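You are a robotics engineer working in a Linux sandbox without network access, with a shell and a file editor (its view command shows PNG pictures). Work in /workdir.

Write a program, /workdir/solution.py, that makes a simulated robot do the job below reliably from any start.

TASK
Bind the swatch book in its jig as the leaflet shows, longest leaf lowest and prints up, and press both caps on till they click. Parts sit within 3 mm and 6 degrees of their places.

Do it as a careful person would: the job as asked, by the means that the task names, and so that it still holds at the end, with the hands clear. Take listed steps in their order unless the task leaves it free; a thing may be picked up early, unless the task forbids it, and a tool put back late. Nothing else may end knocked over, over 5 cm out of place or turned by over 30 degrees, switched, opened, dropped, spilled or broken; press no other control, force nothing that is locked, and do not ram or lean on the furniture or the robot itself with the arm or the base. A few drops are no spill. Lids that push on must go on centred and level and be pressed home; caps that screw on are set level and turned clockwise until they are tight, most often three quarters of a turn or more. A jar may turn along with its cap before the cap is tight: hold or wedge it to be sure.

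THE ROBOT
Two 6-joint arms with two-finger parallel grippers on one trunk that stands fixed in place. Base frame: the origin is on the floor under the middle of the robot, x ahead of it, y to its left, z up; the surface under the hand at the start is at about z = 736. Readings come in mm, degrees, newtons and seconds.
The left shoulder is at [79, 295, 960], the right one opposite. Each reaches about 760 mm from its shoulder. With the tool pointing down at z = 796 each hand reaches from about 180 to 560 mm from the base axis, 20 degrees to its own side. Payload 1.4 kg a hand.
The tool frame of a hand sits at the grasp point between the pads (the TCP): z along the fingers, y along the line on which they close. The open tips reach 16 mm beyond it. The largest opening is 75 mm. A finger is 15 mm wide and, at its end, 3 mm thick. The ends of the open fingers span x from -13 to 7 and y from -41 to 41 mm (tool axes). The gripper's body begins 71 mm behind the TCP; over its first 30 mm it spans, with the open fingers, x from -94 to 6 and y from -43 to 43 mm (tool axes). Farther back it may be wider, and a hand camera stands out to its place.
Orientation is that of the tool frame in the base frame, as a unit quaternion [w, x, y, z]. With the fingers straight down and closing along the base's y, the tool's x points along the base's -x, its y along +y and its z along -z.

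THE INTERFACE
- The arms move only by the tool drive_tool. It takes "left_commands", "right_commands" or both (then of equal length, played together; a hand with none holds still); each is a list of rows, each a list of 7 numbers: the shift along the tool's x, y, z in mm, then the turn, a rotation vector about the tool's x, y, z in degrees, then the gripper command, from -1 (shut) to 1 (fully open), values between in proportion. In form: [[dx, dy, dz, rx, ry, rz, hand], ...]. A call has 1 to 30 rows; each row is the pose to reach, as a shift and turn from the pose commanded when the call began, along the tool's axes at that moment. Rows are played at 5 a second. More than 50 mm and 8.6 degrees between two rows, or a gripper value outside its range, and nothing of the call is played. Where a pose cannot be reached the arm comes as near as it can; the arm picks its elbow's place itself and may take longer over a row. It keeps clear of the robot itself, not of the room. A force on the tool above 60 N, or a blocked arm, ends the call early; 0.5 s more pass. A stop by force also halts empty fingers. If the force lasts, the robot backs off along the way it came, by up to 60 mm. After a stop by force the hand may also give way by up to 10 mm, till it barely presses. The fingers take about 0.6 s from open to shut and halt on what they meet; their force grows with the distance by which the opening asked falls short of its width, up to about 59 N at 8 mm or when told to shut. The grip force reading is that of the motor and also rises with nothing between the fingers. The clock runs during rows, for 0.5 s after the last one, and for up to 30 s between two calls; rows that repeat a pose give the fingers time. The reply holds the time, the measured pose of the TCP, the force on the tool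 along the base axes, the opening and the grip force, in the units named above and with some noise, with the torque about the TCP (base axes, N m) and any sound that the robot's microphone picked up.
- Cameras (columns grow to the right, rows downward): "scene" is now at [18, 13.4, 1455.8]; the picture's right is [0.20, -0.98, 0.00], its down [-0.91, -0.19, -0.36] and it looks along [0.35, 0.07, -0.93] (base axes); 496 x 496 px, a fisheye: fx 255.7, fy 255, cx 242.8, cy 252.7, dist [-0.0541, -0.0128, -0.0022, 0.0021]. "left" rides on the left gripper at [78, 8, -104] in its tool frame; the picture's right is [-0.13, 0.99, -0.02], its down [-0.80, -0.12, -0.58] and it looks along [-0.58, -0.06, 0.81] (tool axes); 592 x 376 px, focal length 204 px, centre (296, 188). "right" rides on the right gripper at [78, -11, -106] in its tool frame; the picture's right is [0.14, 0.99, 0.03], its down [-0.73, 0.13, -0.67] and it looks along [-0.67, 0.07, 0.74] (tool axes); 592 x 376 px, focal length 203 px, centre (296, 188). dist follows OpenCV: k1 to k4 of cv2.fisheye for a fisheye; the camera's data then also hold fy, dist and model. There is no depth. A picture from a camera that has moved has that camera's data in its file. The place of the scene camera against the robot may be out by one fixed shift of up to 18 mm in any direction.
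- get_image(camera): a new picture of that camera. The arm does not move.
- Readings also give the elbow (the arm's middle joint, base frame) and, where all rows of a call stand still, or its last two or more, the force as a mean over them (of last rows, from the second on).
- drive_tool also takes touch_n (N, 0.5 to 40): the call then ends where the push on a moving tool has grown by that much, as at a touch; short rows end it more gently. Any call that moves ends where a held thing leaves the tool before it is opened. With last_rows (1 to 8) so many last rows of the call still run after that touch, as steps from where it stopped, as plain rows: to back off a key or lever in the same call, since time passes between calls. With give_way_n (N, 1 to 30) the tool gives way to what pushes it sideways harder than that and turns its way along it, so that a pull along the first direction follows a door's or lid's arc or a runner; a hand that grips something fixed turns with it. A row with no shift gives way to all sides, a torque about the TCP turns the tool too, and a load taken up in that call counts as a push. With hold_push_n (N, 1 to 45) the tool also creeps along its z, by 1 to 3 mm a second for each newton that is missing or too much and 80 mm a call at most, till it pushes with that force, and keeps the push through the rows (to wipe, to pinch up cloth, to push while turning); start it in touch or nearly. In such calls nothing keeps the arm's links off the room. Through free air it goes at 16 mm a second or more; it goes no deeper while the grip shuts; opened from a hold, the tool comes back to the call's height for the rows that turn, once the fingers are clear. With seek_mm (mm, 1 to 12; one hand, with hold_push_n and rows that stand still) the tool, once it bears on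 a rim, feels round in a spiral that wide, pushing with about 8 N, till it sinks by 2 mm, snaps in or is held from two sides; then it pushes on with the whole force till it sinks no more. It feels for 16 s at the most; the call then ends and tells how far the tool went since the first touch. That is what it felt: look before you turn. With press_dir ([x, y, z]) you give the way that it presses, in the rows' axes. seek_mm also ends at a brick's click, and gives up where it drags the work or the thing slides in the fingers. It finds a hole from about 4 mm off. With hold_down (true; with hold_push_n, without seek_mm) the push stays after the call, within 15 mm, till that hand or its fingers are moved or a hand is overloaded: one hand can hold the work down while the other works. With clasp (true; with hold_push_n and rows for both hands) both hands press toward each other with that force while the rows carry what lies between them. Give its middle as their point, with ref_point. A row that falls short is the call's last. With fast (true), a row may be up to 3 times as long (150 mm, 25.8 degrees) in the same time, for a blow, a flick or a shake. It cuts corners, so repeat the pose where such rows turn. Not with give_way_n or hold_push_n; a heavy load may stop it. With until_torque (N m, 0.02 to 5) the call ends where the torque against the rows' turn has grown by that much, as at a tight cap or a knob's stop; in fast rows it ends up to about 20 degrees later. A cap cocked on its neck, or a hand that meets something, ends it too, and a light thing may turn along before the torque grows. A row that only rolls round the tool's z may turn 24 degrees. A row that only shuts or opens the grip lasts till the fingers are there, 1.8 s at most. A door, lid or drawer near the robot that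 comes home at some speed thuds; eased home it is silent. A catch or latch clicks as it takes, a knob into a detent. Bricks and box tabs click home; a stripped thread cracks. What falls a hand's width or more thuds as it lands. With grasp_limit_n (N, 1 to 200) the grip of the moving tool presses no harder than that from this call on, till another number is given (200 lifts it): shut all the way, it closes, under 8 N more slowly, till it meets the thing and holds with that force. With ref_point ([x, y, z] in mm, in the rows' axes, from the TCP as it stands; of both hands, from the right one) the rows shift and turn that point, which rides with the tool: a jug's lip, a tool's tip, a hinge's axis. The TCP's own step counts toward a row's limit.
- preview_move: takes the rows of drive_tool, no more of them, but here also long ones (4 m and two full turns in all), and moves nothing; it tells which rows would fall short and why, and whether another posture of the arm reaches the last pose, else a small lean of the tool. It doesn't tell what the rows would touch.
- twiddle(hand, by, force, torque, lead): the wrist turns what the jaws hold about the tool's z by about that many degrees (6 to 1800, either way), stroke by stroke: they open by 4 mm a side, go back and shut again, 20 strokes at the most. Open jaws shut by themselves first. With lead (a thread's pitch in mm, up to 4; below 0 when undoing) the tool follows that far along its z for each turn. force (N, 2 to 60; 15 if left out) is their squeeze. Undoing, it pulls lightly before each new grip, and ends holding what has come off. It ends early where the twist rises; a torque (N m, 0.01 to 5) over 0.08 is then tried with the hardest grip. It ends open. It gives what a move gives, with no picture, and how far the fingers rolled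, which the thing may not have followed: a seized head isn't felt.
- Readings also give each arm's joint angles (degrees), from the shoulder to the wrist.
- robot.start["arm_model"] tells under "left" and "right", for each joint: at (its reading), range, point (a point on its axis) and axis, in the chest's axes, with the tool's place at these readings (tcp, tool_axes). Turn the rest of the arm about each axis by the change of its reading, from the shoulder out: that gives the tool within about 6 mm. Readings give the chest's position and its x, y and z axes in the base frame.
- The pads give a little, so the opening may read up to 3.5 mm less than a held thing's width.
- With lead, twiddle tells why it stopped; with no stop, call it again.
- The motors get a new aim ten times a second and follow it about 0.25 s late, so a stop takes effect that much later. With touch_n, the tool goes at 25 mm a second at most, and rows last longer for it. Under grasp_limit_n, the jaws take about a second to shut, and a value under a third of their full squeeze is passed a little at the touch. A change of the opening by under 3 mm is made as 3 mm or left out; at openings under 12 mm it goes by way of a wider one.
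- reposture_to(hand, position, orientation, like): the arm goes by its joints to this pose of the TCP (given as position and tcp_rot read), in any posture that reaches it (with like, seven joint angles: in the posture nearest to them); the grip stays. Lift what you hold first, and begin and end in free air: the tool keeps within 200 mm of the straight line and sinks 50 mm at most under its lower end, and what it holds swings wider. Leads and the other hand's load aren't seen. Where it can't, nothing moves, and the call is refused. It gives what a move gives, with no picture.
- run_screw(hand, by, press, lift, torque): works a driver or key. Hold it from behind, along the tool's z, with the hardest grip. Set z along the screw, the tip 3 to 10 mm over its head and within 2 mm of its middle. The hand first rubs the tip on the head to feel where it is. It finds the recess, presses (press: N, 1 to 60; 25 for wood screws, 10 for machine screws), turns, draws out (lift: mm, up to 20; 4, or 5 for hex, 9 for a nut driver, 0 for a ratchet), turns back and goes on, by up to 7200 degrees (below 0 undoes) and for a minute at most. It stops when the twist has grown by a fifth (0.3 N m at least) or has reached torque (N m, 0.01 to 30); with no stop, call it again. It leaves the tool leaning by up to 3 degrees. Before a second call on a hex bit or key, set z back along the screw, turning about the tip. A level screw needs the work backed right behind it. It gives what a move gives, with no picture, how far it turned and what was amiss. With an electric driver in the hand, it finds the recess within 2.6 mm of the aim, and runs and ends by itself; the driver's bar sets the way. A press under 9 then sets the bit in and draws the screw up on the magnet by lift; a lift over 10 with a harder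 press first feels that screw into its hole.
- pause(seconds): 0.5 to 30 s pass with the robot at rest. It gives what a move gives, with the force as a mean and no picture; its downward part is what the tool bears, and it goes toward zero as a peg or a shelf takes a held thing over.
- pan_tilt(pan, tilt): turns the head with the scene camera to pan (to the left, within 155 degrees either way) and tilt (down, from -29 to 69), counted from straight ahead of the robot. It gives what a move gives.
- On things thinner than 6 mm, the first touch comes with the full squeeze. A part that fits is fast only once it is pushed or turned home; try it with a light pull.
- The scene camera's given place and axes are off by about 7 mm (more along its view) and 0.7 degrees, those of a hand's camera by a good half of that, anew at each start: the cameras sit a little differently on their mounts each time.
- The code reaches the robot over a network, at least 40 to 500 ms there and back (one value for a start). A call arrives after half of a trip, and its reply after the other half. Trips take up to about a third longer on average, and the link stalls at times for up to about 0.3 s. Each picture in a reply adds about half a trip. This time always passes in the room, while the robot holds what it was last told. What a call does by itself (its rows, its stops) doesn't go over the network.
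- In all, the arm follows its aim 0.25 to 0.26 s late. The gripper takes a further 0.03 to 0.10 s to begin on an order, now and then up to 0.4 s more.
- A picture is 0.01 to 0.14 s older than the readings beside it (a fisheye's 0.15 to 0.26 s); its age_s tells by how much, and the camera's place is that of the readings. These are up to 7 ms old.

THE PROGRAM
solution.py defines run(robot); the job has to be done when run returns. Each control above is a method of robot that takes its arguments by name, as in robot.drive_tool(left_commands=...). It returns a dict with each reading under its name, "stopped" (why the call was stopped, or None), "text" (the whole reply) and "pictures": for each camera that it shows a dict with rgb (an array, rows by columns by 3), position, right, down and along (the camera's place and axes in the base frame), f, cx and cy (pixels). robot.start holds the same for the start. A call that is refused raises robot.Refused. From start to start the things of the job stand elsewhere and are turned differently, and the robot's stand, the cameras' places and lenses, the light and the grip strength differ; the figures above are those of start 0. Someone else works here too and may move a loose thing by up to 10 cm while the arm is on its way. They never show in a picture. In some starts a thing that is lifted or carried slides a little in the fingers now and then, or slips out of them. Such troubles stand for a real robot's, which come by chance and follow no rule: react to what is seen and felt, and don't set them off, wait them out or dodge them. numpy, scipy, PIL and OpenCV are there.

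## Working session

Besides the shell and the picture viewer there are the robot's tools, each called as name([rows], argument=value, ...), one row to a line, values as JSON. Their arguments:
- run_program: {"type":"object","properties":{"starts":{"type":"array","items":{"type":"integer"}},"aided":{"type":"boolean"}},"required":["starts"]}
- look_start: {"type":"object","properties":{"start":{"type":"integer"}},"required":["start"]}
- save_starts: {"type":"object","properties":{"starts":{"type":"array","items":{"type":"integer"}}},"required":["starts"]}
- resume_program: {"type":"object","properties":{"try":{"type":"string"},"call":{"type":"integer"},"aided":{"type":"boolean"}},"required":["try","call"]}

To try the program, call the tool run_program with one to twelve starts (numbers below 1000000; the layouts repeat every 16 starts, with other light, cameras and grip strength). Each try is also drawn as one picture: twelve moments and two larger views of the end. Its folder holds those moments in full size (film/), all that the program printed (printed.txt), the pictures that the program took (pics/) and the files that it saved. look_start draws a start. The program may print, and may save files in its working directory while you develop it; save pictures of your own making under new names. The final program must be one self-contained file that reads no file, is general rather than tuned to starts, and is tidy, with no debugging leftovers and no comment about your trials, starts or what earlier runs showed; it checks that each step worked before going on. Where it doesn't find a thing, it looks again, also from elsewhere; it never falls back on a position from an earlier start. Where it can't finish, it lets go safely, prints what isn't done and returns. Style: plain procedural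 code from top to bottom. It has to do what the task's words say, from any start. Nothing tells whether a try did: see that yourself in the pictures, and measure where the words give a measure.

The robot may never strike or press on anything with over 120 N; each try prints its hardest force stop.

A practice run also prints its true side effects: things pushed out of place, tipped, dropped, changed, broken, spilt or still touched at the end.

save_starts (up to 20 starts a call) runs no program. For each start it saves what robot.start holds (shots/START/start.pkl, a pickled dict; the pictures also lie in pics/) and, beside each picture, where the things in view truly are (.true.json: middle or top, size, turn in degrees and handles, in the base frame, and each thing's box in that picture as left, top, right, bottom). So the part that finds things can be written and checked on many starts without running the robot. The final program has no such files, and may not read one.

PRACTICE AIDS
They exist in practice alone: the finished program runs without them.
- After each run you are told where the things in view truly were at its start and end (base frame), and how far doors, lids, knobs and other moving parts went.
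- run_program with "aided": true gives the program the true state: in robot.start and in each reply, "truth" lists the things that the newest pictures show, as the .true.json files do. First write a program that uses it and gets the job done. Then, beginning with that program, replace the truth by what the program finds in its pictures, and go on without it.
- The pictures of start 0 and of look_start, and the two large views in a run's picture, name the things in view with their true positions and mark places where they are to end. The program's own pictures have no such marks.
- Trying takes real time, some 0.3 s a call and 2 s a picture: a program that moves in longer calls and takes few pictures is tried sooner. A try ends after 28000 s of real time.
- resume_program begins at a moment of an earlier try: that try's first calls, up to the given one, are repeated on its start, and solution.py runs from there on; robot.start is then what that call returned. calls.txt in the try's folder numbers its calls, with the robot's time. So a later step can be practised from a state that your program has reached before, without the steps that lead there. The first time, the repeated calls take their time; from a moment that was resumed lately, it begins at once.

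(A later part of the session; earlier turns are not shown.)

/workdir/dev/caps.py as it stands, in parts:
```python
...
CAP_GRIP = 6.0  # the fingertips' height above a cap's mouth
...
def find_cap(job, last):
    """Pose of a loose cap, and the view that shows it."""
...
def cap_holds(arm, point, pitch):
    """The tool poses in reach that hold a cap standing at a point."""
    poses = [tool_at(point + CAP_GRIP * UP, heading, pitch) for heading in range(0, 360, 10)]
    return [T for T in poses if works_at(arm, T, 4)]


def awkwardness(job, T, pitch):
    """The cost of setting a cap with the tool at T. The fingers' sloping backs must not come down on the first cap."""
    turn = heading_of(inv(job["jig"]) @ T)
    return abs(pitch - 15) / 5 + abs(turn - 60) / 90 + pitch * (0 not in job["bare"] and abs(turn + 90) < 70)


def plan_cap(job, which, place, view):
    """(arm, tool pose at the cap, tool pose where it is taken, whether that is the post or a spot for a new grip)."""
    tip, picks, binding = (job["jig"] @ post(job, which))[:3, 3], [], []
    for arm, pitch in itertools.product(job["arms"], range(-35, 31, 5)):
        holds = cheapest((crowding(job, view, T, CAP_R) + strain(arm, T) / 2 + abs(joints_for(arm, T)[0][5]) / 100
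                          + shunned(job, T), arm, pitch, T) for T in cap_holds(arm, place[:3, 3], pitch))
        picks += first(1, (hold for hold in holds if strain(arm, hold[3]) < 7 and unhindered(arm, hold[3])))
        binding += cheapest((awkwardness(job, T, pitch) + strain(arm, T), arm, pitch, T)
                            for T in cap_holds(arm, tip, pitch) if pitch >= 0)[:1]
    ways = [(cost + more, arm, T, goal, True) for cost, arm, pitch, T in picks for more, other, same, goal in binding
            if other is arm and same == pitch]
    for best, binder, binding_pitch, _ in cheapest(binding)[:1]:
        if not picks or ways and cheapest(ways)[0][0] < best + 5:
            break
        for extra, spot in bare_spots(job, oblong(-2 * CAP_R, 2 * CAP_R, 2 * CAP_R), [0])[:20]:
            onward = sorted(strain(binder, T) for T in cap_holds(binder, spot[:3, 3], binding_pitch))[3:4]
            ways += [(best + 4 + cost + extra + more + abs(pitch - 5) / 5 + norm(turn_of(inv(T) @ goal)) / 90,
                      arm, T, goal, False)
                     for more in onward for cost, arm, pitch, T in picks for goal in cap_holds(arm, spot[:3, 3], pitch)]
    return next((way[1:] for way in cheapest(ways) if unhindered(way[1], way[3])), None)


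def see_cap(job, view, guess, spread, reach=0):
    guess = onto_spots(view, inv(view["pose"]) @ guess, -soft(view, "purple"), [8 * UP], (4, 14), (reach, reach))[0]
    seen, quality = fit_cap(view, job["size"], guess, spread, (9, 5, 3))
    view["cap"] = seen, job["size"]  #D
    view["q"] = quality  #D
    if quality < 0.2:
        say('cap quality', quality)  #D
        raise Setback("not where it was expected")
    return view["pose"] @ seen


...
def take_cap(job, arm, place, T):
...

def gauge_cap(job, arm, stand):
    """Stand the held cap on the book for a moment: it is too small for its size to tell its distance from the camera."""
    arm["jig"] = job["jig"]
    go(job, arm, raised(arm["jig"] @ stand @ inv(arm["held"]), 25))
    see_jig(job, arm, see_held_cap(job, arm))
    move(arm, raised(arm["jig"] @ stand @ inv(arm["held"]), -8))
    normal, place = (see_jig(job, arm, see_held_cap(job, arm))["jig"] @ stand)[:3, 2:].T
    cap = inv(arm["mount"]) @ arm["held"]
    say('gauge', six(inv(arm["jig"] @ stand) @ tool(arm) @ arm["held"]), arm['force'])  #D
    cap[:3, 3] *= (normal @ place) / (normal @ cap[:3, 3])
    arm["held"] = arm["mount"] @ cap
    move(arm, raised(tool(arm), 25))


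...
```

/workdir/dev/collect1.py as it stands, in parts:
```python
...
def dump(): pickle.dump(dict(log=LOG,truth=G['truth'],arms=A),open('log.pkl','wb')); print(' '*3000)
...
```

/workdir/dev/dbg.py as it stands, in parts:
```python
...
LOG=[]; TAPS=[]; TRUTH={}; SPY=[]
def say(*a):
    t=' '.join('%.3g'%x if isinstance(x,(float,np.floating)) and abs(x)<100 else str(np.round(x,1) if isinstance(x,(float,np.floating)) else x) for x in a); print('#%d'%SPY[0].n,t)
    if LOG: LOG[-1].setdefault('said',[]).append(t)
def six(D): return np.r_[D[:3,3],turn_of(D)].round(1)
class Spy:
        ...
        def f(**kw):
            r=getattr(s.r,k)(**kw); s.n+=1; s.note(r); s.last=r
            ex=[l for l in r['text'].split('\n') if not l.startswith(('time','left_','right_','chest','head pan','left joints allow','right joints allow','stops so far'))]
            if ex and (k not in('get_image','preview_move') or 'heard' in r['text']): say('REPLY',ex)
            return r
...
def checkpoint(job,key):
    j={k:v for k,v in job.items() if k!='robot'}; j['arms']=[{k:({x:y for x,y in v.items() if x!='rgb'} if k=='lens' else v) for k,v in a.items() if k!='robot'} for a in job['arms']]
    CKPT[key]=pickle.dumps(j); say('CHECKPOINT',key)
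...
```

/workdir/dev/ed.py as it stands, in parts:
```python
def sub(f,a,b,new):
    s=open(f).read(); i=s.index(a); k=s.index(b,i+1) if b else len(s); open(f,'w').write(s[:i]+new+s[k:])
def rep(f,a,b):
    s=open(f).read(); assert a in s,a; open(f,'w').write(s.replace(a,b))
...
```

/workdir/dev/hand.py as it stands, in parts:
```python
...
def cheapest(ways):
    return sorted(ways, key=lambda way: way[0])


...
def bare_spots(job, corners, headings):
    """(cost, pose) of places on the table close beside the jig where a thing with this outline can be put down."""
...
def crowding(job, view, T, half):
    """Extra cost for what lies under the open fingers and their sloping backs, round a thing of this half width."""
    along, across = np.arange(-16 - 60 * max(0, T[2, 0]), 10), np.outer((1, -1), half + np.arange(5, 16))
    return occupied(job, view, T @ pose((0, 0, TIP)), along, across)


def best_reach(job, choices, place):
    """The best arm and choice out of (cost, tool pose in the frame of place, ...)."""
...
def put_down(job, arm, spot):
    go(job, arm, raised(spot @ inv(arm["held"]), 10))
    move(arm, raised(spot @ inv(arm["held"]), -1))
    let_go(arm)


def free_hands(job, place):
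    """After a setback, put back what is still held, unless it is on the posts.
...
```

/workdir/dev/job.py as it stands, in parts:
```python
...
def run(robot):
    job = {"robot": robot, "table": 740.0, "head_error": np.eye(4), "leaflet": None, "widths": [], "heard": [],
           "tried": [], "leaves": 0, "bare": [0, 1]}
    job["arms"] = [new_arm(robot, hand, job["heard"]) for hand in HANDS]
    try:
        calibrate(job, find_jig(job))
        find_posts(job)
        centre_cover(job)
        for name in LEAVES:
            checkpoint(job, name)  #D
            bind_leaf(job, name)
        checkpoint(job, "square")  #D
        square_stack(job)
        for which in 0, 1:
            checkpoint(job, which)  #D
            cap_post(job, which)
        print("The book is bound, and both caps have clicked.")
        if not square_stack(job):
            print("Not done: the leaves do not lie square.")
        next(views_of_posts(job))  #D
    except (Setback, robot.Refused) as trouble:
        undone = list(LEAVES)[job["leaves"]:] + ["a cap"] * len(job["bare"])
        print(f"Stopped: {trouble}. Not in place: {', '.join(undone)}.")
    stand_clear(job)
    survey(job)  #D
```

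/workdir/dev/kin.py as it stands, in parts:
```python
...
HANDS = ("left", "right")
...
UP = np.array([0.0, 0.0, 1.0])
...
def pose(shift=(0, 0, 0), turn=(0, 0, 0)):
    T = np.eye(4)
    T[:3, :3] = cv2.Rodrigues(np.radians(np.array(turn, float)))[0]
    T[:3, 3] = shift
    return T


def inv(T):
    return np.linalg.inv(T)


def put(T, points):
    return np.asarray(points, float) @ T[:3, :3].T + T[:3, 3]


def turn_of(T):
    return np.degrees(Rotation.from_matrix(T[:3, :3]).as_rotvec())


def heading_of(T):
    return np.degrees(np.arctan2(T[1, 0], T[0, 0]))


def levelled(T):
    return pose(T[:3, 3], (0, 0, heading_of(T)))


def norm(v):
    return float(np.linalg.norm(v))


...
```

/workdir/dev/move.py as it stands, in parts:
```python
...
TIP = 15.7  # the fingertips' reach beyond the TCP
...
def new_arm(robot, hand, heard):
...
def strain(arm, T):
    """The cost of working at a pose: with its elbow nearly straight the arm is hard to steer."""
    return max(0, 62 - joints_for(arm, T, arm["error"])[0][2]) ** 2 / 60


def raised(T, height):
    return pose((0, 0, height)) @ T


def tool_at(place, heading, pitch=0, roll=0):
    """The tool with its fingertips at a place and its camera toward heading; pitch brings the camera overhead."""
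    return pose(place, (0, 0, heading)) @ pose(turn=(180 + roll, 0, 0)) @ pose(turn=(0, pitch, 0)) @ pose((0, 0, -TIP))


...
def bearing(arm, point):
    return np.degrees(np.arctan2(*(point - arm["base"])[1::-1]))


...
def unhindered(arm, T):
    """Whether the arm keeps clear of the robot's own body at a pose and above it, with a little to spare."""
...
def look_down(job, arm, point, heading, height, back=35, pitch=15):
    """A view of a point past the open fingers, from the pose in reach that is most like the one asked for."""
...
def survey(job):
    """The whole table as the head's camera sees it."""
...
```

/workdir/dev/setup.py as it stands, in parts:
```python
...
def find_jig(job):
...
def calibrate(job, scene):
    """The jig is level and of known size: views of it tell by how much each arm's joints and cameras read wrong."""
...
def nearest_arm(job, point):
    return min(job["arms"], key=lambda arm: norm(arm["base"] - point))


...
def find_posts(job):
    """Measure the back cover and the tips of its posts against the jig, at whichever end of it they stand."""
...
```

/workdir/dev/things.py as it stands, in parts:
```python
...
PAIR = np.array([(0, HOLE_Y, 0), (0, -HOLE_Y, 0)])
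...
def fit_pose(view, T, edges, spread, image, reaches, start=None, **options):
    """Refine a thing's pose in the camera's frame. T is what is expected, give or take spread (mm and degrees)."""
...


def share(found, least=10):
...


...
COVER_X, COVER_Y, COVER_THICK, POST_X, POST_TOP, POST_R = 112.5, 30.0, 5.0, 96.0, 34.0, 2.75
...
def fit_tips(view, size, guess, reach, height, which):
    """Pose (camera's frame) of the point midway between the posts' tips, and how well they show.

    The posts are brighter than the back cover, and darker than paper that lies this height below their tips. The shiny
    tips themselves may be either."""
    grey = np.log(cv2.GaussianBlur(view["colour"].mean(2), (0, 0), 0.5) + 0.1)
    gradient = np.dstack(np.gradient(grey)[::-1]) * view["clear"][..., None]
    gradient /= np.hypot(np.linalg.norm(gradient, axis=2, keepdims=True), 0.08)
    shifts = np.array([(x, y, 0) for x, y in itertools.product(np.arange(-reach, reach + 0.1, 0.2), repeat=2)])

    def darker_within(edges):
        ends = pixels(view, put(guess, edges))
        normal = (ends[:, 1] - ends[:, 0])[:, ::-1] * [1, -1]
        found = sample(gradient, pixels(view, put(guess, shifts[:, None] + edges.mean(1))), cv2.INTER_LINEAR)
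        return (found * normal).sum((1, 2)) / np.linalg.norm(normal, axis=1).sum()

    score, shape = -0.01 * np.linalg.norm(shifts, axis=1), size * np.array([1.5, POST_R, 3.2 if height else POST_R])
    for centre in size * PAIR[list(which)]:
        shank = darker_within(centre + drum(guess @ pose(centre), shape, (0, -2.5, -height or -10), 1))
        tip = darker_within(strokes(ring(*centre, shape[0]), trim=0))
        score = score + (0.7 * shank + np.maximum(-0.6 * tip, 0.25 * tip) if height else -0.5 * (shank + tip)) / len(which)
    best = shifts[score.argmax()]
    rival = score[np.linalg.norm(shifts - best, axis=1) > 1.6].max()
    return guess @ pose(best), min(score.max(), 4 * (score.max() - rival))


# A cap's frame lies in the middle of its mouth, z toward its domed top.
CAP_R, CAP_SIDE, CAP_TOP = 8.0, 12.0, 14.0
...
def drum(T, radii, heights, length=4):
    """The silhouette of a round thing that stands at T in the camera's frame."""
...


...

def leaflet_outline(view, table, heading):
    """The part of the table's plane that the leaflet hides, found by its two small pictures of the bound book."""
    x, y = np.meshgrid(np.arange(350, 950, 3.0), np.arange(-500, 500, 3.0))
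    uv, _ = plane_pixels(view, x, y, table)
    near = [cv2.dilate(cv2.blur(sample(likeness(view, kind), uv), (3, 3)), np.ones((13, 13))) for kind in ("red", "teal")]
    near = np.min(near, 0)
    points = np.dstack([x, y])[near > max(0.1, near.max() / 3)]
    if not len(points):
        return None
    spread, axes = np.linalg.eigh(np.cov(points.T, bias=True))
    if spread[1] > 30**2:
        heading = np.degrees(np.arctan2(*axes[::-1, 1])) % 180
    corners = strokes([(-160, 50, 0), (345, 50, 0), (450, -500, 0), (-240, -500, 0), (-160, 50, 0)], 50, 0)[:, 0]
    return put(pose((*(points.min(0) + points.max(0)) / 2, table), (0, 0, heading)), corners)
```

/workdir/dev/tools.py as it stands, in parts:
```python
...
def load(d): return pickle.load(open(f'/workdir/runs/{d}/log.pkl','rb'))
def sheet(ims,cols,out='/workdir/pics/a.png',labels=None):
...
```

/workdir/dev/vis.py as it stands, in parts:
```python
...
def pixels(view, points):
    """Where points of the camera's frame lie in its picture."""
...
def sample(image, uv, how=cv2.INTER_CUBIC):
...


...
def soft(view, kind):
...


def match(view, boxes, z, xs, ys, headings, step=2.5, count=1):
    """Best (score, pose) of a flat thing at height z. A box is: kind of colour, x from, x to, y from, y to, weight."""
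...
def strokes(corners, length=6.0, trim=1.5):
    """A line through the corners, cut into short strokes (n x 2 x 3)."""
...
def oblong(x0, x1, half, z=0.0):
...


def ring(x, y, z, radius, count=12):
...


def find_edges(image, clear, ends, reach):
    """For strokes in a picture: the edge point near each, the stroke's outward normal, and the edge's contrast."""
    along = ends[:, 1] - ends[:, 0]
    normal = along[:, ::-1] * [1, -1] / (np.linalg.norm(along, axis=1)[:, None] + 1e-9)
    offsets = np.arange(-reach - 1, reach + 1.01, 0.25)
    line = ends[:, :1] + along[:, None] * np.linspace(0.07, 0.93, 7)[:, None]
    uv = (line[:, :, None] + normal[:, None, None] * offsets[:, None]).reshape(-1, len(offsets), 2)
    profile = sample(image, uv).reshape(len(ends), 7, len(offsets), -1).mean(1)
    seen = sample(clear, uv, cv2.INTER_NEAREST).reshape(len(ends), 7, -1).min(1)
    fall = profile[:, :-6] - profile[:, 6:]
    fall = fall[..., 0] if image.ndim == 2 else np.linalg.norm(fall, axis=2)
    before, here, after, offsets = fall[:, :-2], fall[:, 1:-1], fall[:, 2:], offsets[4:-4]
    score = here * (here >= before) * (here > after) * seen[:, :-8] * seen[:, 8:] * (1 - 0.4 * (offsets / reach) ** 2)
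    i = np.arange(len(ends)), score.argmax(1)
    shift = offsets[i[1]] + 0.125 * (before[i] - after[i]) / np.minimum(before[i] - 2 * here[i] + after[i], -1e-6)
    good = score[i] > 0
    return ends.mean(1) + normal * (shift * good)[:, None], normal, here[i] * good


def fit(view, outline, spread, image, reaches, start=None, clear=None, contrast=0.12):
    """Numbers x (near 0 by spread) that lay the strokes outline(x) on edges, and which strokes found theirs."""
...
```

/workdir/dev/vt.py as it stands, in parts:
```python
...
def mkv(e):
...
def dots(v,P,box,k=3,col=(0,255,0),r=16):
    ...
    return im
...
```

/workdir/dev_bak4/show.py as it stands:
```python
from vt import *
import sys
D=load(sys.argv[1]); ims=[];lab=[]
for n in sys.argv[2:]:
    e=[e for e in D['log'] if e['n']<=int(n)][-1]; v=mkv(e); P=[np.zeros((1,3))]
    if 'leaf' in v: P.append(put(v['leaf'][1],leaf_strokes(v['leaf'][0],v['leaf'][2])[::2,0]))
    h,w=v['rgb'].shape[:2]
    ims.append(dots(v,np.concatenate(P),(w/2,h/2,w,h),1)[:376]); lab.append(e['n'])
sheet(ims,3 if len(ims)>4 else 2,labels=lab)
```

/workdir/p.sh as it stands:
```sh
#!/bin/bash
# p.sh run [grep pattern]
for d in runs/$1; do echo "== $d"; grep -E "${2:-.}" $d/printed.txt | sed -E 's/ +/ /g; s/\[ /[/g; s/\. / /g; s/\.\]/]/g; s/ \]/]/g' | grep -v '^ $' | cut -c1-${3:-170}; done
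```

```bash
cd /workdir/dev && cat > /tmp/k2.py <<'E'
from vt import *
for r,n in ('046_start1615',789),('047_start1615',440),('049_start2009',600):
    D=load(r); e=[e for e in D['log'] if e['n']<=n and 'cap' in e][-1]
    print([t for t in e['truth'] if 'cap' in t['name']], D['job']['size'])
E
PYTHONPATH=$PYTHONPATH:. python3 /tmp/k2.py; cat tools.py | head -40; grep -n "drum\|fit_cap\|spot_cap" *.py | grep -v "^job_resume" | cut -c1-150 | grep -E "^(things|caps|setup|hand|leaves|show)"
```

```text
[{'name': 'post cap', 'centre': [493.0, 30.0, 741.0], 'size': [17.0, 17.0, 15.0], 'yaw': 34.0, 'tilt': 180, 'foot_top_z': [734.0, 749.0]}] 1.0731481481481482
[{'name': 'post cap', 'centre': [624.0, -343.0, 742.0], 'size': [17.0, 17.0, 15.0], 'yaw': 143.0, 'tilt': 87, 'foot_top_z': [730.0, 754.0]}] 1.0731481481481482
[{'name': 'post cap', 'centre': [324.0, -109.0, 738.0], 'size': [16.0, 16.0, 14.0], 'yaw': 158.0, 'tilt': 0, 'foot_top_z': [731.0, 745.0]}] 1.0046296296296295
import pickle,glob,numpy as np,cv2
np.set_printoptions(precision=2, suppress=True, linewidth=170)
def load(d): return pickle.load(open(f'/workdir/runs/{d}/log.pkl','rb'))
def sheet(ims,cols,out='/workdir/pics/a.png',labels=None):
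    h=max(i.shape[0] for i in ims);w=max(i.shape[1] for i in ims)
    W=np.zeros((h*((len(ims)+cols-1)//cols),w*cols,3),np.uint8)
    for k,i in enumerate(ims):
        i=np.ascontiguousarray(np.clip(i,0,255).astype(np.uint8))
        if i.ndim==2: i=np.dstack([i]*3)
        if labels:
            cv2.putText(i,str(labels[k]),(3,13),0,.45,(0,0,0),3);cv2.putText(i,str(labels[k]),(3,13),0,.45,(255,255,0),1)
        W[h*(k//cols):h*(k//cols)+i.shape[0],w*(k%cols):w*(k%cols)+i.shape[1]]=i
    cv2.imwrite(out,W[...,::-1])
def zoom(im,box,k): return cv2.resize(im[box[1]:box[3],box[0]:box[2]],None,fx=k,fy=k,interpolation=cv2.INTER_CUBIC)
def plot(x,y,c,xr,yr,size=240,grid=.5):
    im=np.full((size,size,3),255,np.uint8); f=lambda a,b:(int((a/xr+1)/2*size),int((1-b/yr)/2*size))
    for g in np.arange(-10,10)*grid: cv2.line(im,f(-xr,g),f(xr,g),(200,)*3 if g else (0,0,0))
    cv2.line(im,f(0,-yr),f(0,yr),(0,0,0)); im[:,0]=0; im[0]=0
    for a,b,k in zip(x,y,c): cv2.circle(im,f(a,b),2,[(255,0,0),(255,160,0),(0,0,255),(0,170,200)][int(k)],-1)
    return im
caps.py:30:            place, quality = spot_cap(view, job["size"], (*guess[:2, 3], job["table"]), 40)
caps.py:74:    seen, quality = fit_cap(view, job["size"], guess, spread, (9, 5, 3))
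caps.py:88:    hide(view["clear"], pixels(view, put(seen, drum(seen, [job["size"] * CAP_R] * 2, (0, job["size"] * CAP_SIDE))[:, 0])))
caps.py:156:        seen, quality = fit_cap(view, job["size"], guess, (4, 4, 2, 0.5, 0.5, 0.01), (12, 6, 3))
show.py:8:    if 'cap' in v: T,s=v['cap']; P.append(put(T,drum(T,[8*s]*2,(0,12*s))[:,0])); c=T[:3,3]
things.py:180:        shank = darker_within(centre + drum(guess @ pose(centre), shape, (0, -2.5, -height or -10), 1))
things.py:193:def drum(T, radii, heights, length=4):
things.py:201:def fit_cap(view, size, guess, spread, reaches):
things.py:204:    T = fit_pose(view, guess, drum(guess, *shape), spread, purple, reaches)[0]
things.py:205:    T, found = fit_pose(view, guess, drum(T, *shape), spread, view["colour"], (2, 1.5), T)
things.py:209:def spot_cap(view, size, near, radius):
things.py:214:        seen, quality = fit_cap(view, size, inv(view["pose"]) @ T @ pose((0, 0, -8)), (9, 9, 5, 0.5, 0.5, 0.01), (6, 3))
things_old.py:161:        shanks = np.concatenate([centre + drum(T @ pose(centre), (1.5, POST_R * size, 3.2 * size), (0, -2.5, -height))
things_old.py:176:def drum(T, radii, heights):
things_old.py:184:def fit_cap(view, size, guess, spread, reaches):
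things_old.py:187:    T = fit_pose(view, guess, drum(guess, *shape), spread, purple, reaches)[0]
things_old.py:188:    T, found = fit_pose(view, guess, drum(T, *shape), spread, view["colour"], (2, 1.5), T)
things_old.py:192:def spot_cap(view, size, near, radius):
things_old.py:197:        seen, quality = fit_cap(view, size, inv(view["pose"]) @ T @ pose((0, 0, -8)), (9, 9, 5, 0.5, 0.5, 0.01), (6, 3))
```

```bash
cd /workdir/dev && mkdir -p bak9 && cp kin.py vis.py things.py move.py setup.py hand.py leaves.py caps.py job.py dbg.py bak9/ && cat > /tmp/e.py <<'E'
from ed import *
rep('things.py','''    score, shape = -0.01 * np.linalg.norm(shifts, axis=1), size * np.array([1.5, POST_R, 3.2 if height else POST_R])
    for centre in size * PAIR[list(which)]:
        shank = darker_within(centre + drum(guess @ pose(centre), shape, (0, -2.5, -height or -10), 1))
        tip = darker_within(strokes(ring(*centre, shape[0]), trim=0))
        score = score + (0.7 * shank + np.maximum(-0.6 * tip, 0.25 * tip) if height else -0.5 * (shank + tip)) / len(which)
''','''    score, radii = -0.01 * np.linalg.norm(shifts, axis=1), size * np.array([1.5, POST_R, 3.2 if height else POST_R])
    for centre in size * PAIR[list(which)]:
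        shank = darker_within(silhouette(guess, centre + drum(radii, (0, -2.5, -height or -10)), 1))
        tip = darker_within(strokes(ring(*centre, radii[0]), trim=0))
        score += (0.7 * shank + np.maximum(-0.6 * tip, 0.25 * tip) if height else -0.5 * (shank + tip)) / len(which)
''')
sub('things.py',"# A cap's frame","def leaflet_outline",'''# A cap's frame lies under its middle, z up. Its tumble is the angle by which its dome has fallen from z toward x.
CAP_R, CAP_SIDE, CAP_TOP = 8.0, 12.0, 14.0
CAP_BOXES = [("purple", -7, 7, -7, 7, 1.3), ("purple", -24, 24, -24, 24, -2)]


def on_cap(points, size, tumble):
    """Where points that are given for an upright cap of size 1 lie on this one."""
    height = CAP_R if tumble == 90 else CAP_TOP / 2
    return size * put(pose(height * UP, (0, tumble, 0)), points - CAP_TOP / 2 * UP)


def cap_body(size, tumble):
    return on_cap(drum((CAP_R, CAP_R, 5.5, 2), (0, CAP_SIDE, 13.1, CAP_TOP)), size, tumble)


def fit_cap(view, body, guess, spread, reaches):
    purple = soft(view, "purple")
    T = fit_pose(view, guess, silhouette(guess, body), spread, purple, reaches)[0]
    T, found = fit_pose(view, guess, silhouette(T, body), spread, view["colour"], (2, 1.5), T)
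    return T, share(found) * sample(purple, pixels(view, put(T, [[UP, CAP_SIDE * UP]]))).max()


def spot_cap(view, size, near, radius):
    """Pose (base frame) and fit of a cap within radius of a place on the table, or on something that lies there."""
    (x, y, z), fits = near, []
    for height in 0, 12, 24, 36:
        T = match(view, CAP_BOXES, z + height + 8, (x - radius, x + radius), (y - radius, y + radius), [0], 1.5)[0][1]
        guess = inv(view["pose"]) @ T @ pose(-8 * UP)
        seen, quality = fit_cap(view, cap_body(size, 0), guess, (9, 9, 5, 0.5, 0.5, 0.01), (6, 3))
        fits.append((view["pose"] @ seen, quality - 0.1 * (height > 0)))
    return max(fits, key=lambda fit: fit[1])


''')
rep('vis.py','''def find_edges(''','''def drum(radii, heights):
    return np.concatenate([ring(0, 0, z, radius, 16)[1:] for radius, z in zip(radii, heights)])


def silhouette(T, points, length=4):
    """The strokes round the points of a thing that stands at T in the camera's frame."""
    seen = put(T, points)
    hull = cv2.convexHull((seen[:, :2] / seen[:, 2:]).astype(np.float32), returnPoints=False)[:, 0]
    return strokes(points[[*hull, hull[0]]], length, 0)


def find_edges(''')
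rep('caps.py','fit_cap(view, job["size"], guess, spread, (9, 5, 3))','fit_cap(view, cap_body(job["size"], job["tumble"]), guess, spread, (9, 5, 3))')
rep('caps.py','fit_cap(view, job["size"], guess, (4, 4','fit_cap(view, cap_body(job["size"], 0), guess, (4, 4')
rep('caps.py','drum(seen, [job["size"] * CAP_R] * 2, (0, job["size"] * CAP_SIDE))','silhouette(seen, cap_body(job["size"], job["tumble"]))')
rep('caps.py','''    view["cap"] = seen, job["size"]  #D
    view["q"]''','''    view["cap"] = seen, job["size"], job["tumble"]  #D
    view["q"]''')
rep('show.py',"T,s=v['cap']; P.append(put(T,drum(T,[8*s]*2,(0,12*s))[:,0]))","T,s,t=(*v['cap'],0)[:3]; P.append(put(T,silhouette(T,cap_body(s,t))[:,0]))")
rep('job.py','"leaves": 0, "bare": [0, 1]}','"leaves": 0, "bare": [0, 1], "tumble": 0}')
rep('caps.py','''def gauge_cap(''','''def right_cap(job, place, view):
    """Tip a cap that has fallen over by most of a quarter turn: set down, it falls the rest. Returns its new place.

    If the hand can't get at it at the slant that this takes, the cap only goes to a better spot."""
    choices = []
    for turn, pitch in itertools.product(range(0, 360, 10), range(-35, 36, 10)):
        toward_dome = np.cos(np.radians(turn)) if job["tumble"] == 90 else -np.sign(pitch)
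        grip, tips_it = tool_at(CAP_GRIP * UP, turn, pitch), -pitch * toward_dome > 20
        cost = (35 - abs(pitch)) / 3 if tips_it else 12 + abs(pitch) / 5
        if abs(toward_dome) > 0.9:
            cost += 80 * (1 - abs(toward_dome)) + crowding(job, view, place @ grip, CAP_R)
            choices.append((cost, grip, -35 * np.sign(pitch) if tips_it else pitch))
    arm, grip, pitch = best_reach(job, choices, place)
    goals = cheapest((cost + strain(arm, T) + norm(turn_of(inv(place @ grip) @ T)) / 90, T)
                     for cost, spot in cap_spots(job) for T in cap_holds(arm, spot[:3, 3], pitch))
    goal = next((T for _, T in goals if unhindered(arm, T)), place @ grip)
    say('righting', arm['hand'], job["tumble"], six(grip), pitch, six(goal))  #D
    take_cap(job, arm, place, place @ grip)
    spot = goal @ arm["held"]
    put_down(job, arm, raised(spot, job["table"] - put(spot, cap_body(job["size"], job["tumble"]))[:, 2].min()))
    return pose(put(goal, TIP * UP))


def gauge_cap(''')
rep('caps.py','''        for extra, spot in bare_spots(job, oblong(-2 * CAP_R, 2 * CAP_R, 2 * CAP_R), [0])[:20]:''','''        for extra, spot in cap_spots(job):''')
rep('caps.py','''def awkwardness(''','''def cap_spots(job):
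    return bare_spots(job, oblong(-2 * CAP_R, 2 * CAP_R, 2 * CAP_R), [0])[:20]


def awkwardness(''')
E
PYTHONPATH=$PYTHONPATH:. python3 /tmp/e.py && cat > job_x.py <<'E'
def gather(job, place):
    rng = np.random.default_rng(SPY[0].n)
    p = np.array([*place[:2, 3], job["table"] + 8]); arm = nearest_arm(job, p)
    for turn, h, back in (0, 70, 10), (60, 70, 10), (-60, 70, 10), (-50, 30, 60), (0, 30, 60), (50, 30, 60), (0, 30, 30), (0, 45, 50):
        try:
            v = look_down(job, arm, p + np.r_[rng.normal(0, 4, 2), 0], 180 + bearing(arm, p) + turn, h, back, 5); v['gather'] = (turn, h, back)
        except Setback as s: say('SETBACK', s)
def run(robot):
    job = {"robot": robot, "table": 740.0, "head_error": np.eye(4), "leaflet": None, "widths": [], "heard": [],
           "tried": [], "leaves": 0, "bare": [0, 1], "tumble": 0}
    job["arms"] = [new_arm(robot, hand, job["heard"]) for hand in HANDS]
    calibrate(job, find_jig(job))
    find_posts(job)
    checkpoint(job, 'x')
    place, view = find_cap(job, None)
    gather(job, place)
    def true(place):
        c = [t for t in LOG[-1]['truth'] if t['name'] == 'post cap']
        return min(c, key=lambda t: norm(np.subtract(t['centre'], place[:3, 3])))
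    _put = put_down; SP = []
    def pd(job, arm, spot): SP.append(spot); _put(job, arm, spot)
    globals()['put_down'] = pd
    for k in range(4):
        try:
            job["tried"] = []
            place = free_hands(job, place)
            arm = nearest_arm(job, place[:3, 3])
            view = look_down(job, arm, place[:3, 3], 180 + bearing(arm, place[:3, 3]), 40, 50, 5)
            t = true(place)
            place = pose(spot_cap(view, job["size"], (*t['centre'][:2], job["table"]), 30)[0][:3, 3]); place[2, 3] = job["table"]
            job["tumble"] = 90 if 45 < t['tilt'] < 135 else 180
            if job["tumble"] == 90:
                fits = [fit_cap(view, cap_body(job["size"], 90), inv(view["pose"]) @ place @ pose(turn=h * UP), (5, 5, 5, .5, .5, 10), (4, 3)) for h in range(0, 360, 15)]
                seen, q = max(fits, key=lambda f: f[1]); place = levelled(view["pose"] @ seen); view["cap"] = seen, job["size"], 90
                say('lying', q, heading_of(place), t)
                if k == 1: place = place @ pose(turn=180 * UP)
            place = right_cap(job, place, view)
            gather(job, place)
            say('now', true(place), place[:3, 3])
        except Setback as s: say('SETBACK', s)
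    survey(job)
E
cd .. && ./build.sh setup hand leaves caps job_x dbg && python3 dev/lint.py
```

```text
unused {'bind_leaf', 'centre_cover', 'cap_post', 'square_stack'}
long [485, 554, 1135, 1319, 1372, 1384, 1419, 1428, 1431, 1454, 1692, 1741] 1929 lines
```

run_program(starts=[2001,2002,2003,2004], aided=true)

```text
start 2001: the program ran to its end; ended at 642 s after 241 calls; force stops 0; side effects: none; picture: runs/050_start2001/film.png
truly, at the start (base frame, mm): floral swatch leaf middle [445.0, 367.0, 772.0], turned -82.0 degrees; striped swatch leaf middle [531.0, -214.0, 771.0], turned 94.0 degrees; spotted swatch leaf middle [536.0, 379.0, 772.0], turned -82.0 degrees; zigzag swatch leaf middle [354.0, 354.0, 772.0], turned -82.0 degrees; title cover middle [617.0, -205.0, 771.0], turned 96.0 degrees; post cap middle [529.0, 52.0, 755.0], turned 79.0 degrees; post cap middle [348.0, -33.0, 755.0], turned -95.0 degrees; long leaf rest middle [445.0, 367.0, 759.0], turned -82.0 degrees; back cover middle [465.0, 84.0, 770.0], turned -85.0 degrees; short leaf rest middle [574.0, -211.0, 759.0], turned -86.0 degrees
truly, at the end (base frame, mm): floral swatch leaf middle [445.0, 367.0, 772.0], turned -82.0 degrees; striped swatch leaf middle [531.0, -214.0, 771.0], turned 94.0 degrees; spotted swatch leaf middle [536.0, 379.0, 772.0], turned -82.0 degrees; zigzag swatch leaf middle [354.0, 354.0, 772.0], turned -82.0 degrees; title cover middle [617.0, -205.0, 771.0], turned 96.0 degrees; post cap middle [317.0, 73.0, 755.0], turned 117.0 degrees; long leaf rest middle [445.0, 367.0, 759.0], turned -82.0 degrees

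start 2002: the program ran to its end; ended at 657 s after 417 calls; force stops 0; side effects: none; picture: runs/050_start2002/film.png
truly, at the start (base frame, mm): floral swatch leaf middle [289.0, 464.0, 757.0], turned -73.0 degrees; striped swatch leaf middle [372.0, -198.0, 759.0], turned 75.0 degrees; spotted swatch leaf middle [375.0, 491.0, 754.0], turned -72.0 degrees; zigzag swatch leaf middle [202.0, 438.0, 750.0], turned -75.0 degrees; title cover middle [465.0, -223.0, 759.0], turned 68.0 degrees; post cap middle [443.0, 72.0, 744.0], turned -15.0 degrees; post cap middle [281.0, 13.0, 744.0], turned 123.0 degrees; long leaf rest middle [346.0, 455.0, 746.0], turned -108.0 degrees; short leaf rest middle [417.0, -210.0, 747.0], turned -105.0 degrees; back cover middle [371.0, 123.0, 760.0], turned -83.0 degrees
truly, at the end (base frame, mm): floral swatch leaf middle [289.0, 464.0, 757.0], turned -73.0 degrees; striped swatch leaf middle [372.0, -198.0, 759.0], turned 75.0 degrees; spotted swatch leaf middle [375.0, 491.0, 754.0], turned -72.0 degrees; zigzag swatch leaf middle [202.0, 438.0, 750.0], turned -75.0 degrees; title cover middle [465.0, -223.0, 759.0], turned 68.0 degrees; post cap middle [443.0, 72.0, 744.0], turned -15.0 degrees; post cap middle [288.0, 56.0, 744.0], turned -75.0 degrees; long leaf rest middle [346.0, 455.0, 746.0], turned -108.0 degrees; short leaf rest middle [417.0, -210.0, 747.0], turned -105.0 degrees

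start 2003: the program ran to its end; ended at 660 s after 369 calls; force stops 0; side effects: none; picture: runs/050_start2003/film.png
truly, at the start (base frame, mm): floral swatch leaf middle [348.0, 452.0, 769.0], turned -90.0 degrees; striped swatch leaf middle [431.0, -168.0, 766.0], turned 96.0 degrees; spotted swatch leaf middle [441.0, 451.0, 769.0], turned -90.0 degrees; zigzag swatch leaf middle [255.0, 456.0, 769.0], turned -112.0 degrees; title cover middle [507.0, -180.0, 766.0], turned 77.0 degrees; post cap middle [336.0, -68.0, 752.0], turned -131.0 degrees; post cap middle [501.0, -87.0, 752.0], turned 106.0 degrees; back cover middle [415.0, 135.0, 768.0], turned -83.0 degrees; long leaf rest middle [348.0, 452.0, 756.0], turned -90.0 degrees; short leaf rest middle [466.0, -172.0, 755.0], turned -103.0 degrees
truly, at the end (base frame, mm): floral swatch leaf middle [348.0, 452.0, 769.0], turned -90.0 degrees; striped swatch leaf middle [431.0, -168.0, 766.0], turned 96.0 degrees; spotted swatch leaf middle [441.0, 451.0, 769.0], turned -90.0 degrees; zigzag swatch leaf middle [255.0, 456.0, 769.0], turned -112.0 degrees; title cover middle [507.0, -180.0, 766.0], turned 77.0 degrees; post cap middle [330.0, 126.0, 752.0], turned -175.0 degrees; post cap middle [501.0, -87.0, 752.0], turned 106.0 degrees; long leaf rest middle [348.0, 452.0, 756.0], turned -90.0 degrees

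start 2004: the program ran to its end; ended at 313 s after 105 calls; force stops 0; side effects: none; picture: runs/050_start2004/film.png
truly, at the start (base frame, mm): floral swatch leaf middle [495.0, 236.0, 767.0], turned -95.0 degrees; striped swatch leaf middle [393.0, -297.0, 768.0], turned 93.0 degrees; spotted swatch leaf middle [590.0, 228.0, 767.0], turned -95.0 degrees; zigzag swatch leaf middle [394.0, 226.0, 767.0], turned -91.0 degrees; title cover middle [482.0, -295.0, 768.0], turned -87.0 degrees; post cap middle [417.0, -444.0, 752.0], turned 65.0 degrees; post cap middle [551.0, -132.0, 752.0], turned -157.0 degrees; short leaf rest middle [439.0, -295.0, 755.0], turned -87.0 degrees; long leaf rest middle [495.0, 236.0, 755.0], turned -95.0 degrees
truly, at the end (base frame, mm): floral swatch leaf middle [495.0, 236.0, 767.0], turned -95.0 degrees; striped swatch leaf middle [393.0, -297.0, 768.0], turned 93.0 degrees; spotted swatch leaf middle [590.0, 228.0, 767.0], turned -95.0 degrees; zigzag swatch leaf middle [394.0, 226.0, 767.0], turned -91.0 degrees; title cover middle [482.0, -295.0, 768.0], turned -87.0 degrees; post cap middle [551.0, -132.0, 752.0], turned -157.0 degrees; back cover middle [488.0, -7.0, 772.0], turned -91.0 degrees; short leaf rest middle [439.0, -295.0, 755.0], turned -87.0 degrees; leaflet middle [781.0, -7.0, 882.0], turned -94.0 degrees; long leaf rest middle [495.0, 236.0, 755.0], turned -95.0 degrees
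```

```bash
cd /workdir && ./p.sh '050*' 'found cap|righting|lying|now|SETBACK|width|high|Trace|Error|held cap|REPLY' 190
```

```text
== runs/050_start2001
#42 found cap 1 [355.5 -32.4 751.5 -0 -0 -0]
#66 righting left 180 [5.8 6.9 18.9 144.1 67.2 -45.4] 35 [370.6 69.1 777.2 -144.1 -67.2 -45.4]
#80 high -0.387 [0.3 -0.7 0 -0.3 1.4 0.1] 0 0.5
#81 width 14.3 15.4
#83 held cap [2.2 0.2 20.5 173.7 -0 -47]
#107 now {'name': 'post cap', 'centre': [367.0, 76.0, 756.0], 'size': [15.0, 15.0, 13.0], 'yaw': -39.0, 'tilt': 90, 'foot_top_z': [747.0, 765.0]} [376.35 75.98 764.31]
#109 lying 1 -129.1 {'name': 'post cap', 'centre': [367.0, 76.0, 756.0], 'size': [15.0, 15.0, 13.0], 'yaw': -39.0, 'tilt': 90, 'foot_top_z': [747.0, 765.0]}
#116 righting left 90 [9 0 18.9 171.7 -0 -54.1] 35 [314.8 63.9 777.2 -144.1 -67.2 -45.4]
#120 SETBACK not where it was expected
#123 lying 1 -134.7 {'name': 'post cap', 'centre': [299.0, 37.0, 756.0], 'size': [15.0, 15.0, 13.0], 'yaw': 143.0, 'tilt': 86, 'foot_top_z': [745.0, 766.0]}
#133 righting right 90 [9 0 18.9 171.7 -0 -54.1] 35 [382.1 69.1 777.2 -62.2 -133.3 -19.6]
#145 high -1.17 [0.7 -0.3 0.8 -0.4 0.7 -0.1] 0 0.5
#146 width 14.3 15.4
#148 held cap [1.7 0.7 20.6 -171.4 -0.4 53.8]
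#175 now {'name': 'post cap', 'centre': [376.0, 60.0, 756.0], 'size': [15.0, 15.0, 13.0], 'yaw': 23.0, 'tilt': 86, 'foot_top_z': [745.0, 766.0]} [376.35 75.98 764.31]
#177 lying 1 -75.1 {'name': 'post cap', 'centre': [376.0, 60.0, 756.0], 'size': [15.0, 15.0, 13.0], 'yaw': 23.0, 'tilt': 86, 'foot_top_z': [745.0, 766.0]}
#184 righting right 90 [9 -0 18.9 -0 -145 -0] -35 [321.7 77.3 777.2 50 137.5 -15.8]
#198 high 2.65 [2 0 -1.7 -0.8 0.5 -0.4] 0 0.5
#199 width 14.3 15.4
#201 held cap [-4.4 0.2 22.7 -172.2 -0.1 -49.9]
#237 now {'name': 'post cap', 'centre': [317.0, 73.0, 755.0], 'size': [15.0, 15.0, 13.0], 'yaw': 117.0, 'tilt': 0, 'foot_top_z': [748.0, 762.0]} [328.55 71.56 764.31]
== runs/050_start2002
#44 found cap 0.909 [276.4 11.8 745.7 0 0.1 0]
#103 righting right 180 [4.5 -7.8 18.9 -74 -128.2 -23.3] -35 [271.2 106.1 762.6 -74 128.2 23.3]
#117 high 2.68 [1.5 -1.6 -2 -0 1.2 -0.1] 0 0.5
#118 width 15.2 15.9
#120 held cap [-5.5 0.1 22.2 171.1 0 55.8]
#170 now {'name': 'post cap', 'centre': [272.0, 112.0, 745.0], 'size': [16.0, 16.0, 14.0], 'yaw': -33.0, 'tilt': 88, 'foot_top_z': [734.0, 756.0]} [275.67 113.85 749.75]
#175 lying 0.962 -122.0 {'name': 'post cap', 'centre': [272.0, 112.0, 745.0], 'size': [16.0, 16.0, 14.0], 'yaw': -33.0, 'tilt': 88, 'foot_top_z': [734.0, 756.0]}
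#195 righting left 90 [9 0 18.9 171.7 -0 -54.1] 35 [281.6 45.4 762.6 -117.4 -98.5 -37]
#207 high -0.263 [-0.7 -0.1 0.6 0.1 1.2 0.1] 0 0.5
#208 width 14.1 15.9
#210 held cap [3.3 0.2 18.7 172.2 0.1 -51]
#253 now {'name': 'post cap', 'centre': [287.0, 49.0, 744.0], 'size': [16.0, 16.0, 14.0], 'yaw': 13.0, 'tilt': 180, 'foot_top_z': [737.0, 751.0]} [283.13 54.32 749.75]
#275 righting left 180 [6.9 5.8 18.9 151.5 55.2 -47.8] 35 [274.1 105 762.6 -117.4 -98.5 -37]
#291 high -1.3 [-0 -0.8 1.4 0.6 0.9 -0.1] 0 0.5
#292 width 14.4 15.9
#294 held cap [3.5 0.5 18.7 171.6 -0.1 -52.5]
#339 now {'name': 'post cap', 'centre': [279.0, 112.0, 745.0], 'size': [16.0, 16.0, 14.0], 'yaw': -18.0, 'tilt': 86, 'foot_top_z': [734.0, 756.0]} [275.67 113.85 749.75]
#344 lying 1 79.4 {'name': 'post cap', 'centre': [279.0, 112.0, 745.0], 'size': [16.0, 16.0, 14.0], 'yaw': -18.0, 'tilt': 86, 'foot_top_z': [734.0, 756.0]}
#354 righting left 90 [9 0 18.9 171.7 -0 -54.1] 35 [281.6 45.4 762.6 -117.4 -98.5 -37]
#367 high -0.0767 [0.6 -0.7 -0.5 -0.2 0.9 0.1] 0 0.5
#368 width 15.2 15.9
#370 held cap [2.5 2.2 19.6 -172.2 0.1 52.2]
#413 now {'name': 'post cap', 'centre': [288.0, 56.0, 744.0], 'size': [16.0, 16.0, 14.0], 'yaw': -75.0, 'tilt': 0, 'foot_top_z': [737.0, 751.0]} [283.13 54.32 749.75]
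== runs/050_start2003
#41 found cap 1 [330 -68.7 749.3 0 0.1 -0]
#85 righting left 180 [-6.9 -5.8 18.9 -50 137.5 15.8] 35 [322.3 130.7 768.7 50 -137.5 15.8]
#108 high 3.69 [0.2 -1.5 -4.4 0.8 -0.9 -0.2] 0 0.5
#113 high -1.12 [1.1 0.4 0.6 0.2 -0 0.1] 0 2
#114 width 14.1 15
#116 held cap [1.8 -0 20.7 172 -0.3 -52.5]
#155 now {'name': 'post cap', 'centre': [342.0, 148.0, 753.0], 'size': [15.0, 15.0, 13.0], 'yaw': -39.0, 'tilt': 88, 'foot_top_z': [743.0, 764.0]} [315.43 124.89 755.86]
#157 lying 0.962 -126.4 {'name': 'post cap', 'centre': [342.0, 148.0, 753.0], 'size': [15.0, 15.0, 13.0], 'yaw': -39.0, 'tilt': 88, 'foot_top_z': [743.0, 764.0]}
#168 righting left 90 [9 0 18.9 171.7 -0 -54.1] 35 [284.5 113.1 768.7 -127 -88.9 -40]
#178 high -0.462 [-0.3 0.1 0.6 0.2 1.1 0.3] 0 0.5
#179 width 13.8 15
#181 held cap [2.6 0.3 19.9 172.6 -0.3 -50.1]
#225 now {'name': 'post cap', 'centre': [288.0, 115.0, 752.0], 'size': [15.0, 15.0, 13.0], 'yaw': 0.0, 'tilt': 180, 'foot_top_z': [746.0, 759.0]} [287.62 121.56 755.86]
#240 righting left 180 [7.8 -4.5 18.9 -37.7 -140.8 -11.9] -35 [314.8 69.8 768.7 37.7 140.8 -11.9]
#252 high 2.09 [1.5 -0.5 -1.6 -1.2 -0.5 -0.8] 0 0.5
#253 width 13.4 15
#255 held cap [-5 -0.1 20.5 -170.5 -0.4 -53.2]
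#292 now {'name': 'post cap', 'centre': [317.0, 73.0, 753.0], 'size': [15.0, 15.0, 13.0], 'yaw': 67.0, 'tilt': 86, 'foot_top_z': [743.0, 764.0]} [322.56 65.32 755.86]
#294 lying 0.923 -31.2 {'name': 'post cap', 'centre': [317.0, 73.0, 753.0], 'size': [15.0, 15.0, 13.0], 'yaw': 67.0, 'tilt': 86, 'foot_top_z': [743.0, 764.0]}
#314 righting right 90 [9 -0 18.9 -0 -145 -0] -35 [315.6 121.3 768.7 -37.7 140.8 11.9]
#324 high 1.33 [0.8 -0.7 -1 -0.1 0.1 0.1] 0 0.5
#325 width 13.8 15
#327 held cap [-3.2 0.5 22.8 -173.7 0.3 -47.3]
#365 now {'name': 'post cap', 'centre': [330.0, 126.0, 752.0], 'size': [15.0, 15.0, 13.0], 'yaw': -175.0, 'tilt': 0, 'foot_top_z': [746.0, 759.0]} [323.37 125.84 755.86]
== runs/050_start2004
Traceback (most recent call last):
```

```bash
cd /workdir && tail -n 22 runs/050_start2004/printed.txt | cut -c1-160; cd dev; cat > /tmp/k3.py <<'E'
from vt import *
import sys
S=[]
for r in '050_start2001','050_start2002','050_start2003':
    D=load(r); s=D['job']['size']
    for e in D['log']:
        if 'gather' in e:
            v=mkv(e); c=min([t for t in e['truth'] if t['name']=='post cap'],key=lambda t:norm(np.subtract(t['centre'],v['pose'][:3,3])))
            T,q=spot_cap(v,s,(*c['centre'][:2],e['table']),30)
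            S.append(dict(e=e,r=r,size=s,T=T,q=q,tilt=c['tilt'],yaw=c['yaw']))
pickle.dump(S,open('/tmp/S.pkl','wb'))
ims=[dots(mkv(x['e']),np.zeros((1,3)),(*pixels(x['e'],put(inv(x['e']['pose'])@x['T'],7*UP)),36,34),4) for x in S]
lab=['%d t%d %.2f'%(i,x['tilt'],x['q']) for i,x in enumerate(S)]
print(len(S)); sheet(ims[:64],8,labels=lab[:64]); sheet(ims[64:],8,'/workdir/pics/b.png',labels=lab[64:])
E
PYTHONPATH=$PYTHONPATH:. python3 /tmp/k3.py
```

```text
#78  tips [96.21 -0.08] 0.00237 True
#85 cover [114.7   0.2   4.    0.    0.    0.1] 1.06 0.935
#87  tips [117.08  -2.23] 0.0943 True
#89  tips [116.27   0.56] 0.0966 True
#91  tips [118.27   0.57] 0.162 True
#98 cover [99.2 -0.1  4.   0.   0.  -0. ] 1.06 1
#99 REGAIN right False [-0.35  1.95 -1.73  1.19 -0.57  1.04]
#101  tips [99.82 -0.73] 0.0174 True
#103  tips [99.62 -0.93] -0.000611 True
#105  tips [96.82 -0.33] 0.0246 True
Traceback (most recent call last):
  File "solution.py", line 1922, in run
    try: _run(Spy(robot))
         ~~~~^^^^^^^^^^^^
  File "solution.py", line 1857, in run
    find_posts(job)
    ~~~~~~~~~~^^^^^
  File "solution.py", line 1048, in find_posts
    raise Setback("the posts were not found")
<run_path>.Setback: the posts were not found

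                                                                                                                                                                
112
```

```bash
cd /workdir && ./p.sh '050_start2004' . 150 | head -50; cat dev/show.py
```

```text
== runs/050_start2004
#11 jig view right 0.868
#13 jig view right 0.945
#16 jig view right 0.763
#18 jig view right 0.939
#18 mount 1 [-1.07 0.38 -2.48]
#24 jig view left 0.897
#26 jig view left 0.9
#29 jig view left 0.955
#31 jig view left 0.978
#31 mount 1 [1.11 -4.23 -4.19]
#31 calib [-0.19 0.15 -1.12 0.96 -1.5 1.11 0.77 -0.29 -0.5 -0.44 0.89 -1.6 7.55 2.43 -7.5 0.08] 0.742
#33 cover [114.8 0.1 4 0 0 0.2] 1.06 0.968
#35 tips [117.37 0.3] 0.00535 True
#37 tips [117.96 4.1] 0.0574 True
#39 tips [118.4 -7.9] 0.149 True
#46 cover [99.2 -0.3 4 0 0 -0.1] 1.06 0.99
#48 tips [101.62 0.54] -0.000386 True
#50 tips [100.62 -2.26] 0.00624 True
#52 tips [98.62 -1.26] 0.0267 True
#59 cover [114.5 0.1 4 0 0 0.2] 1.06 0.937
#61 tips [117.13 -2.47] 0.093 True
#63 tips [116.33 -3.27] 0.0985 True
#65 tips [118.33 -3.07] 0.0909 True
#72 cover [99.2 -0.3 4 0 0 -0.1] 1.06 0.99
#74 tips [98.01 -1.28] 0.00299 True
#76 tips [99.4 -2.49] 0.012 True
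#78 tips [96.21 -0.08] 0.00237 True
#85 cover [114.7 0.2 4 0 0 0.1] 1.06 0.935
#87 tips [117.08 -2.23] 0.0943 True
#89 tips [116.27 0.56] 0.0966 True
#91 tips [118.27 0.57] 0.162 True
#98 cover [99.2 -0.1 4 0 0 -0] 1.06 1
#99 REGAIN right False [-0.35 1.95 -1.73 1.19 -0.57 1.04]
#101 tips [99.82 -0.73] 0.0174 True
#103 tips [99.62 -0.93] -0.000611 True
#105 tips [96.82 -0.33] 0.0246 True
Traceback (most recent call last):
 File "solution.py", line 1922, in run
 try: _run(Spy(robot))
 ~~~~^^^^^^^^^^^^
 File "solution.py", line 1857, in run
 find_posts(job)
 ~~~~~~~~~~^^^^^
 File "solution.py", line 1048, in find_posts
 raise Setback("the posts were not found")
<run_path>.Setback: the posts were not found
from vt import *
import sys
D=load(sys.argv[1]); ims=[];lab=[]
for n in sys.argv[2:]:
    z=n.endswith('z'); n=n.rstrip('z')
    e=[e for e in D['log'] if e['n']<=int(n)][-1]; v=mkv(e); P=[np.zeros((1,3))]; c=None
    if 'leaf' in v: P.append(put(v['leaf'][1],leaf_strokes(v['leaf'][0],v['leaf'][2])[::2,0])); c=v['leaf'][1][:3,3]
    if 'cap' in v: T,s,t=(*v['cap'],0)[:3]; P.append(put(T,silhouette(T,cap_body(s,t))[:,0])); c=T[:3,3]
    if 'tips' in v: P.append(put(v['tips'][0],v['tips'][1]*PAIR)); c=v['tips'][0][:3,3]
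    if 'jig' in v: P.append(put(v['jig'],np.r_[strokes(oblong(-BOARD_X,BOARD_X,BOARD_Y),10)[:,0],oblong(-SCREW[0],*SCREW)]))
    h,w=v['rgb'].shape[:2]
    ims.append(dots(v,np.concatenate(P),(*pixels(v,c),140,110),3) if z else dots(v,np.concatenate(P),(w/2,h/2,420,376),1)); lab.append(e['n'])
sheet(ims,min(len(ims),3 if len(ims)!=4 else 2),labels=lab)
```

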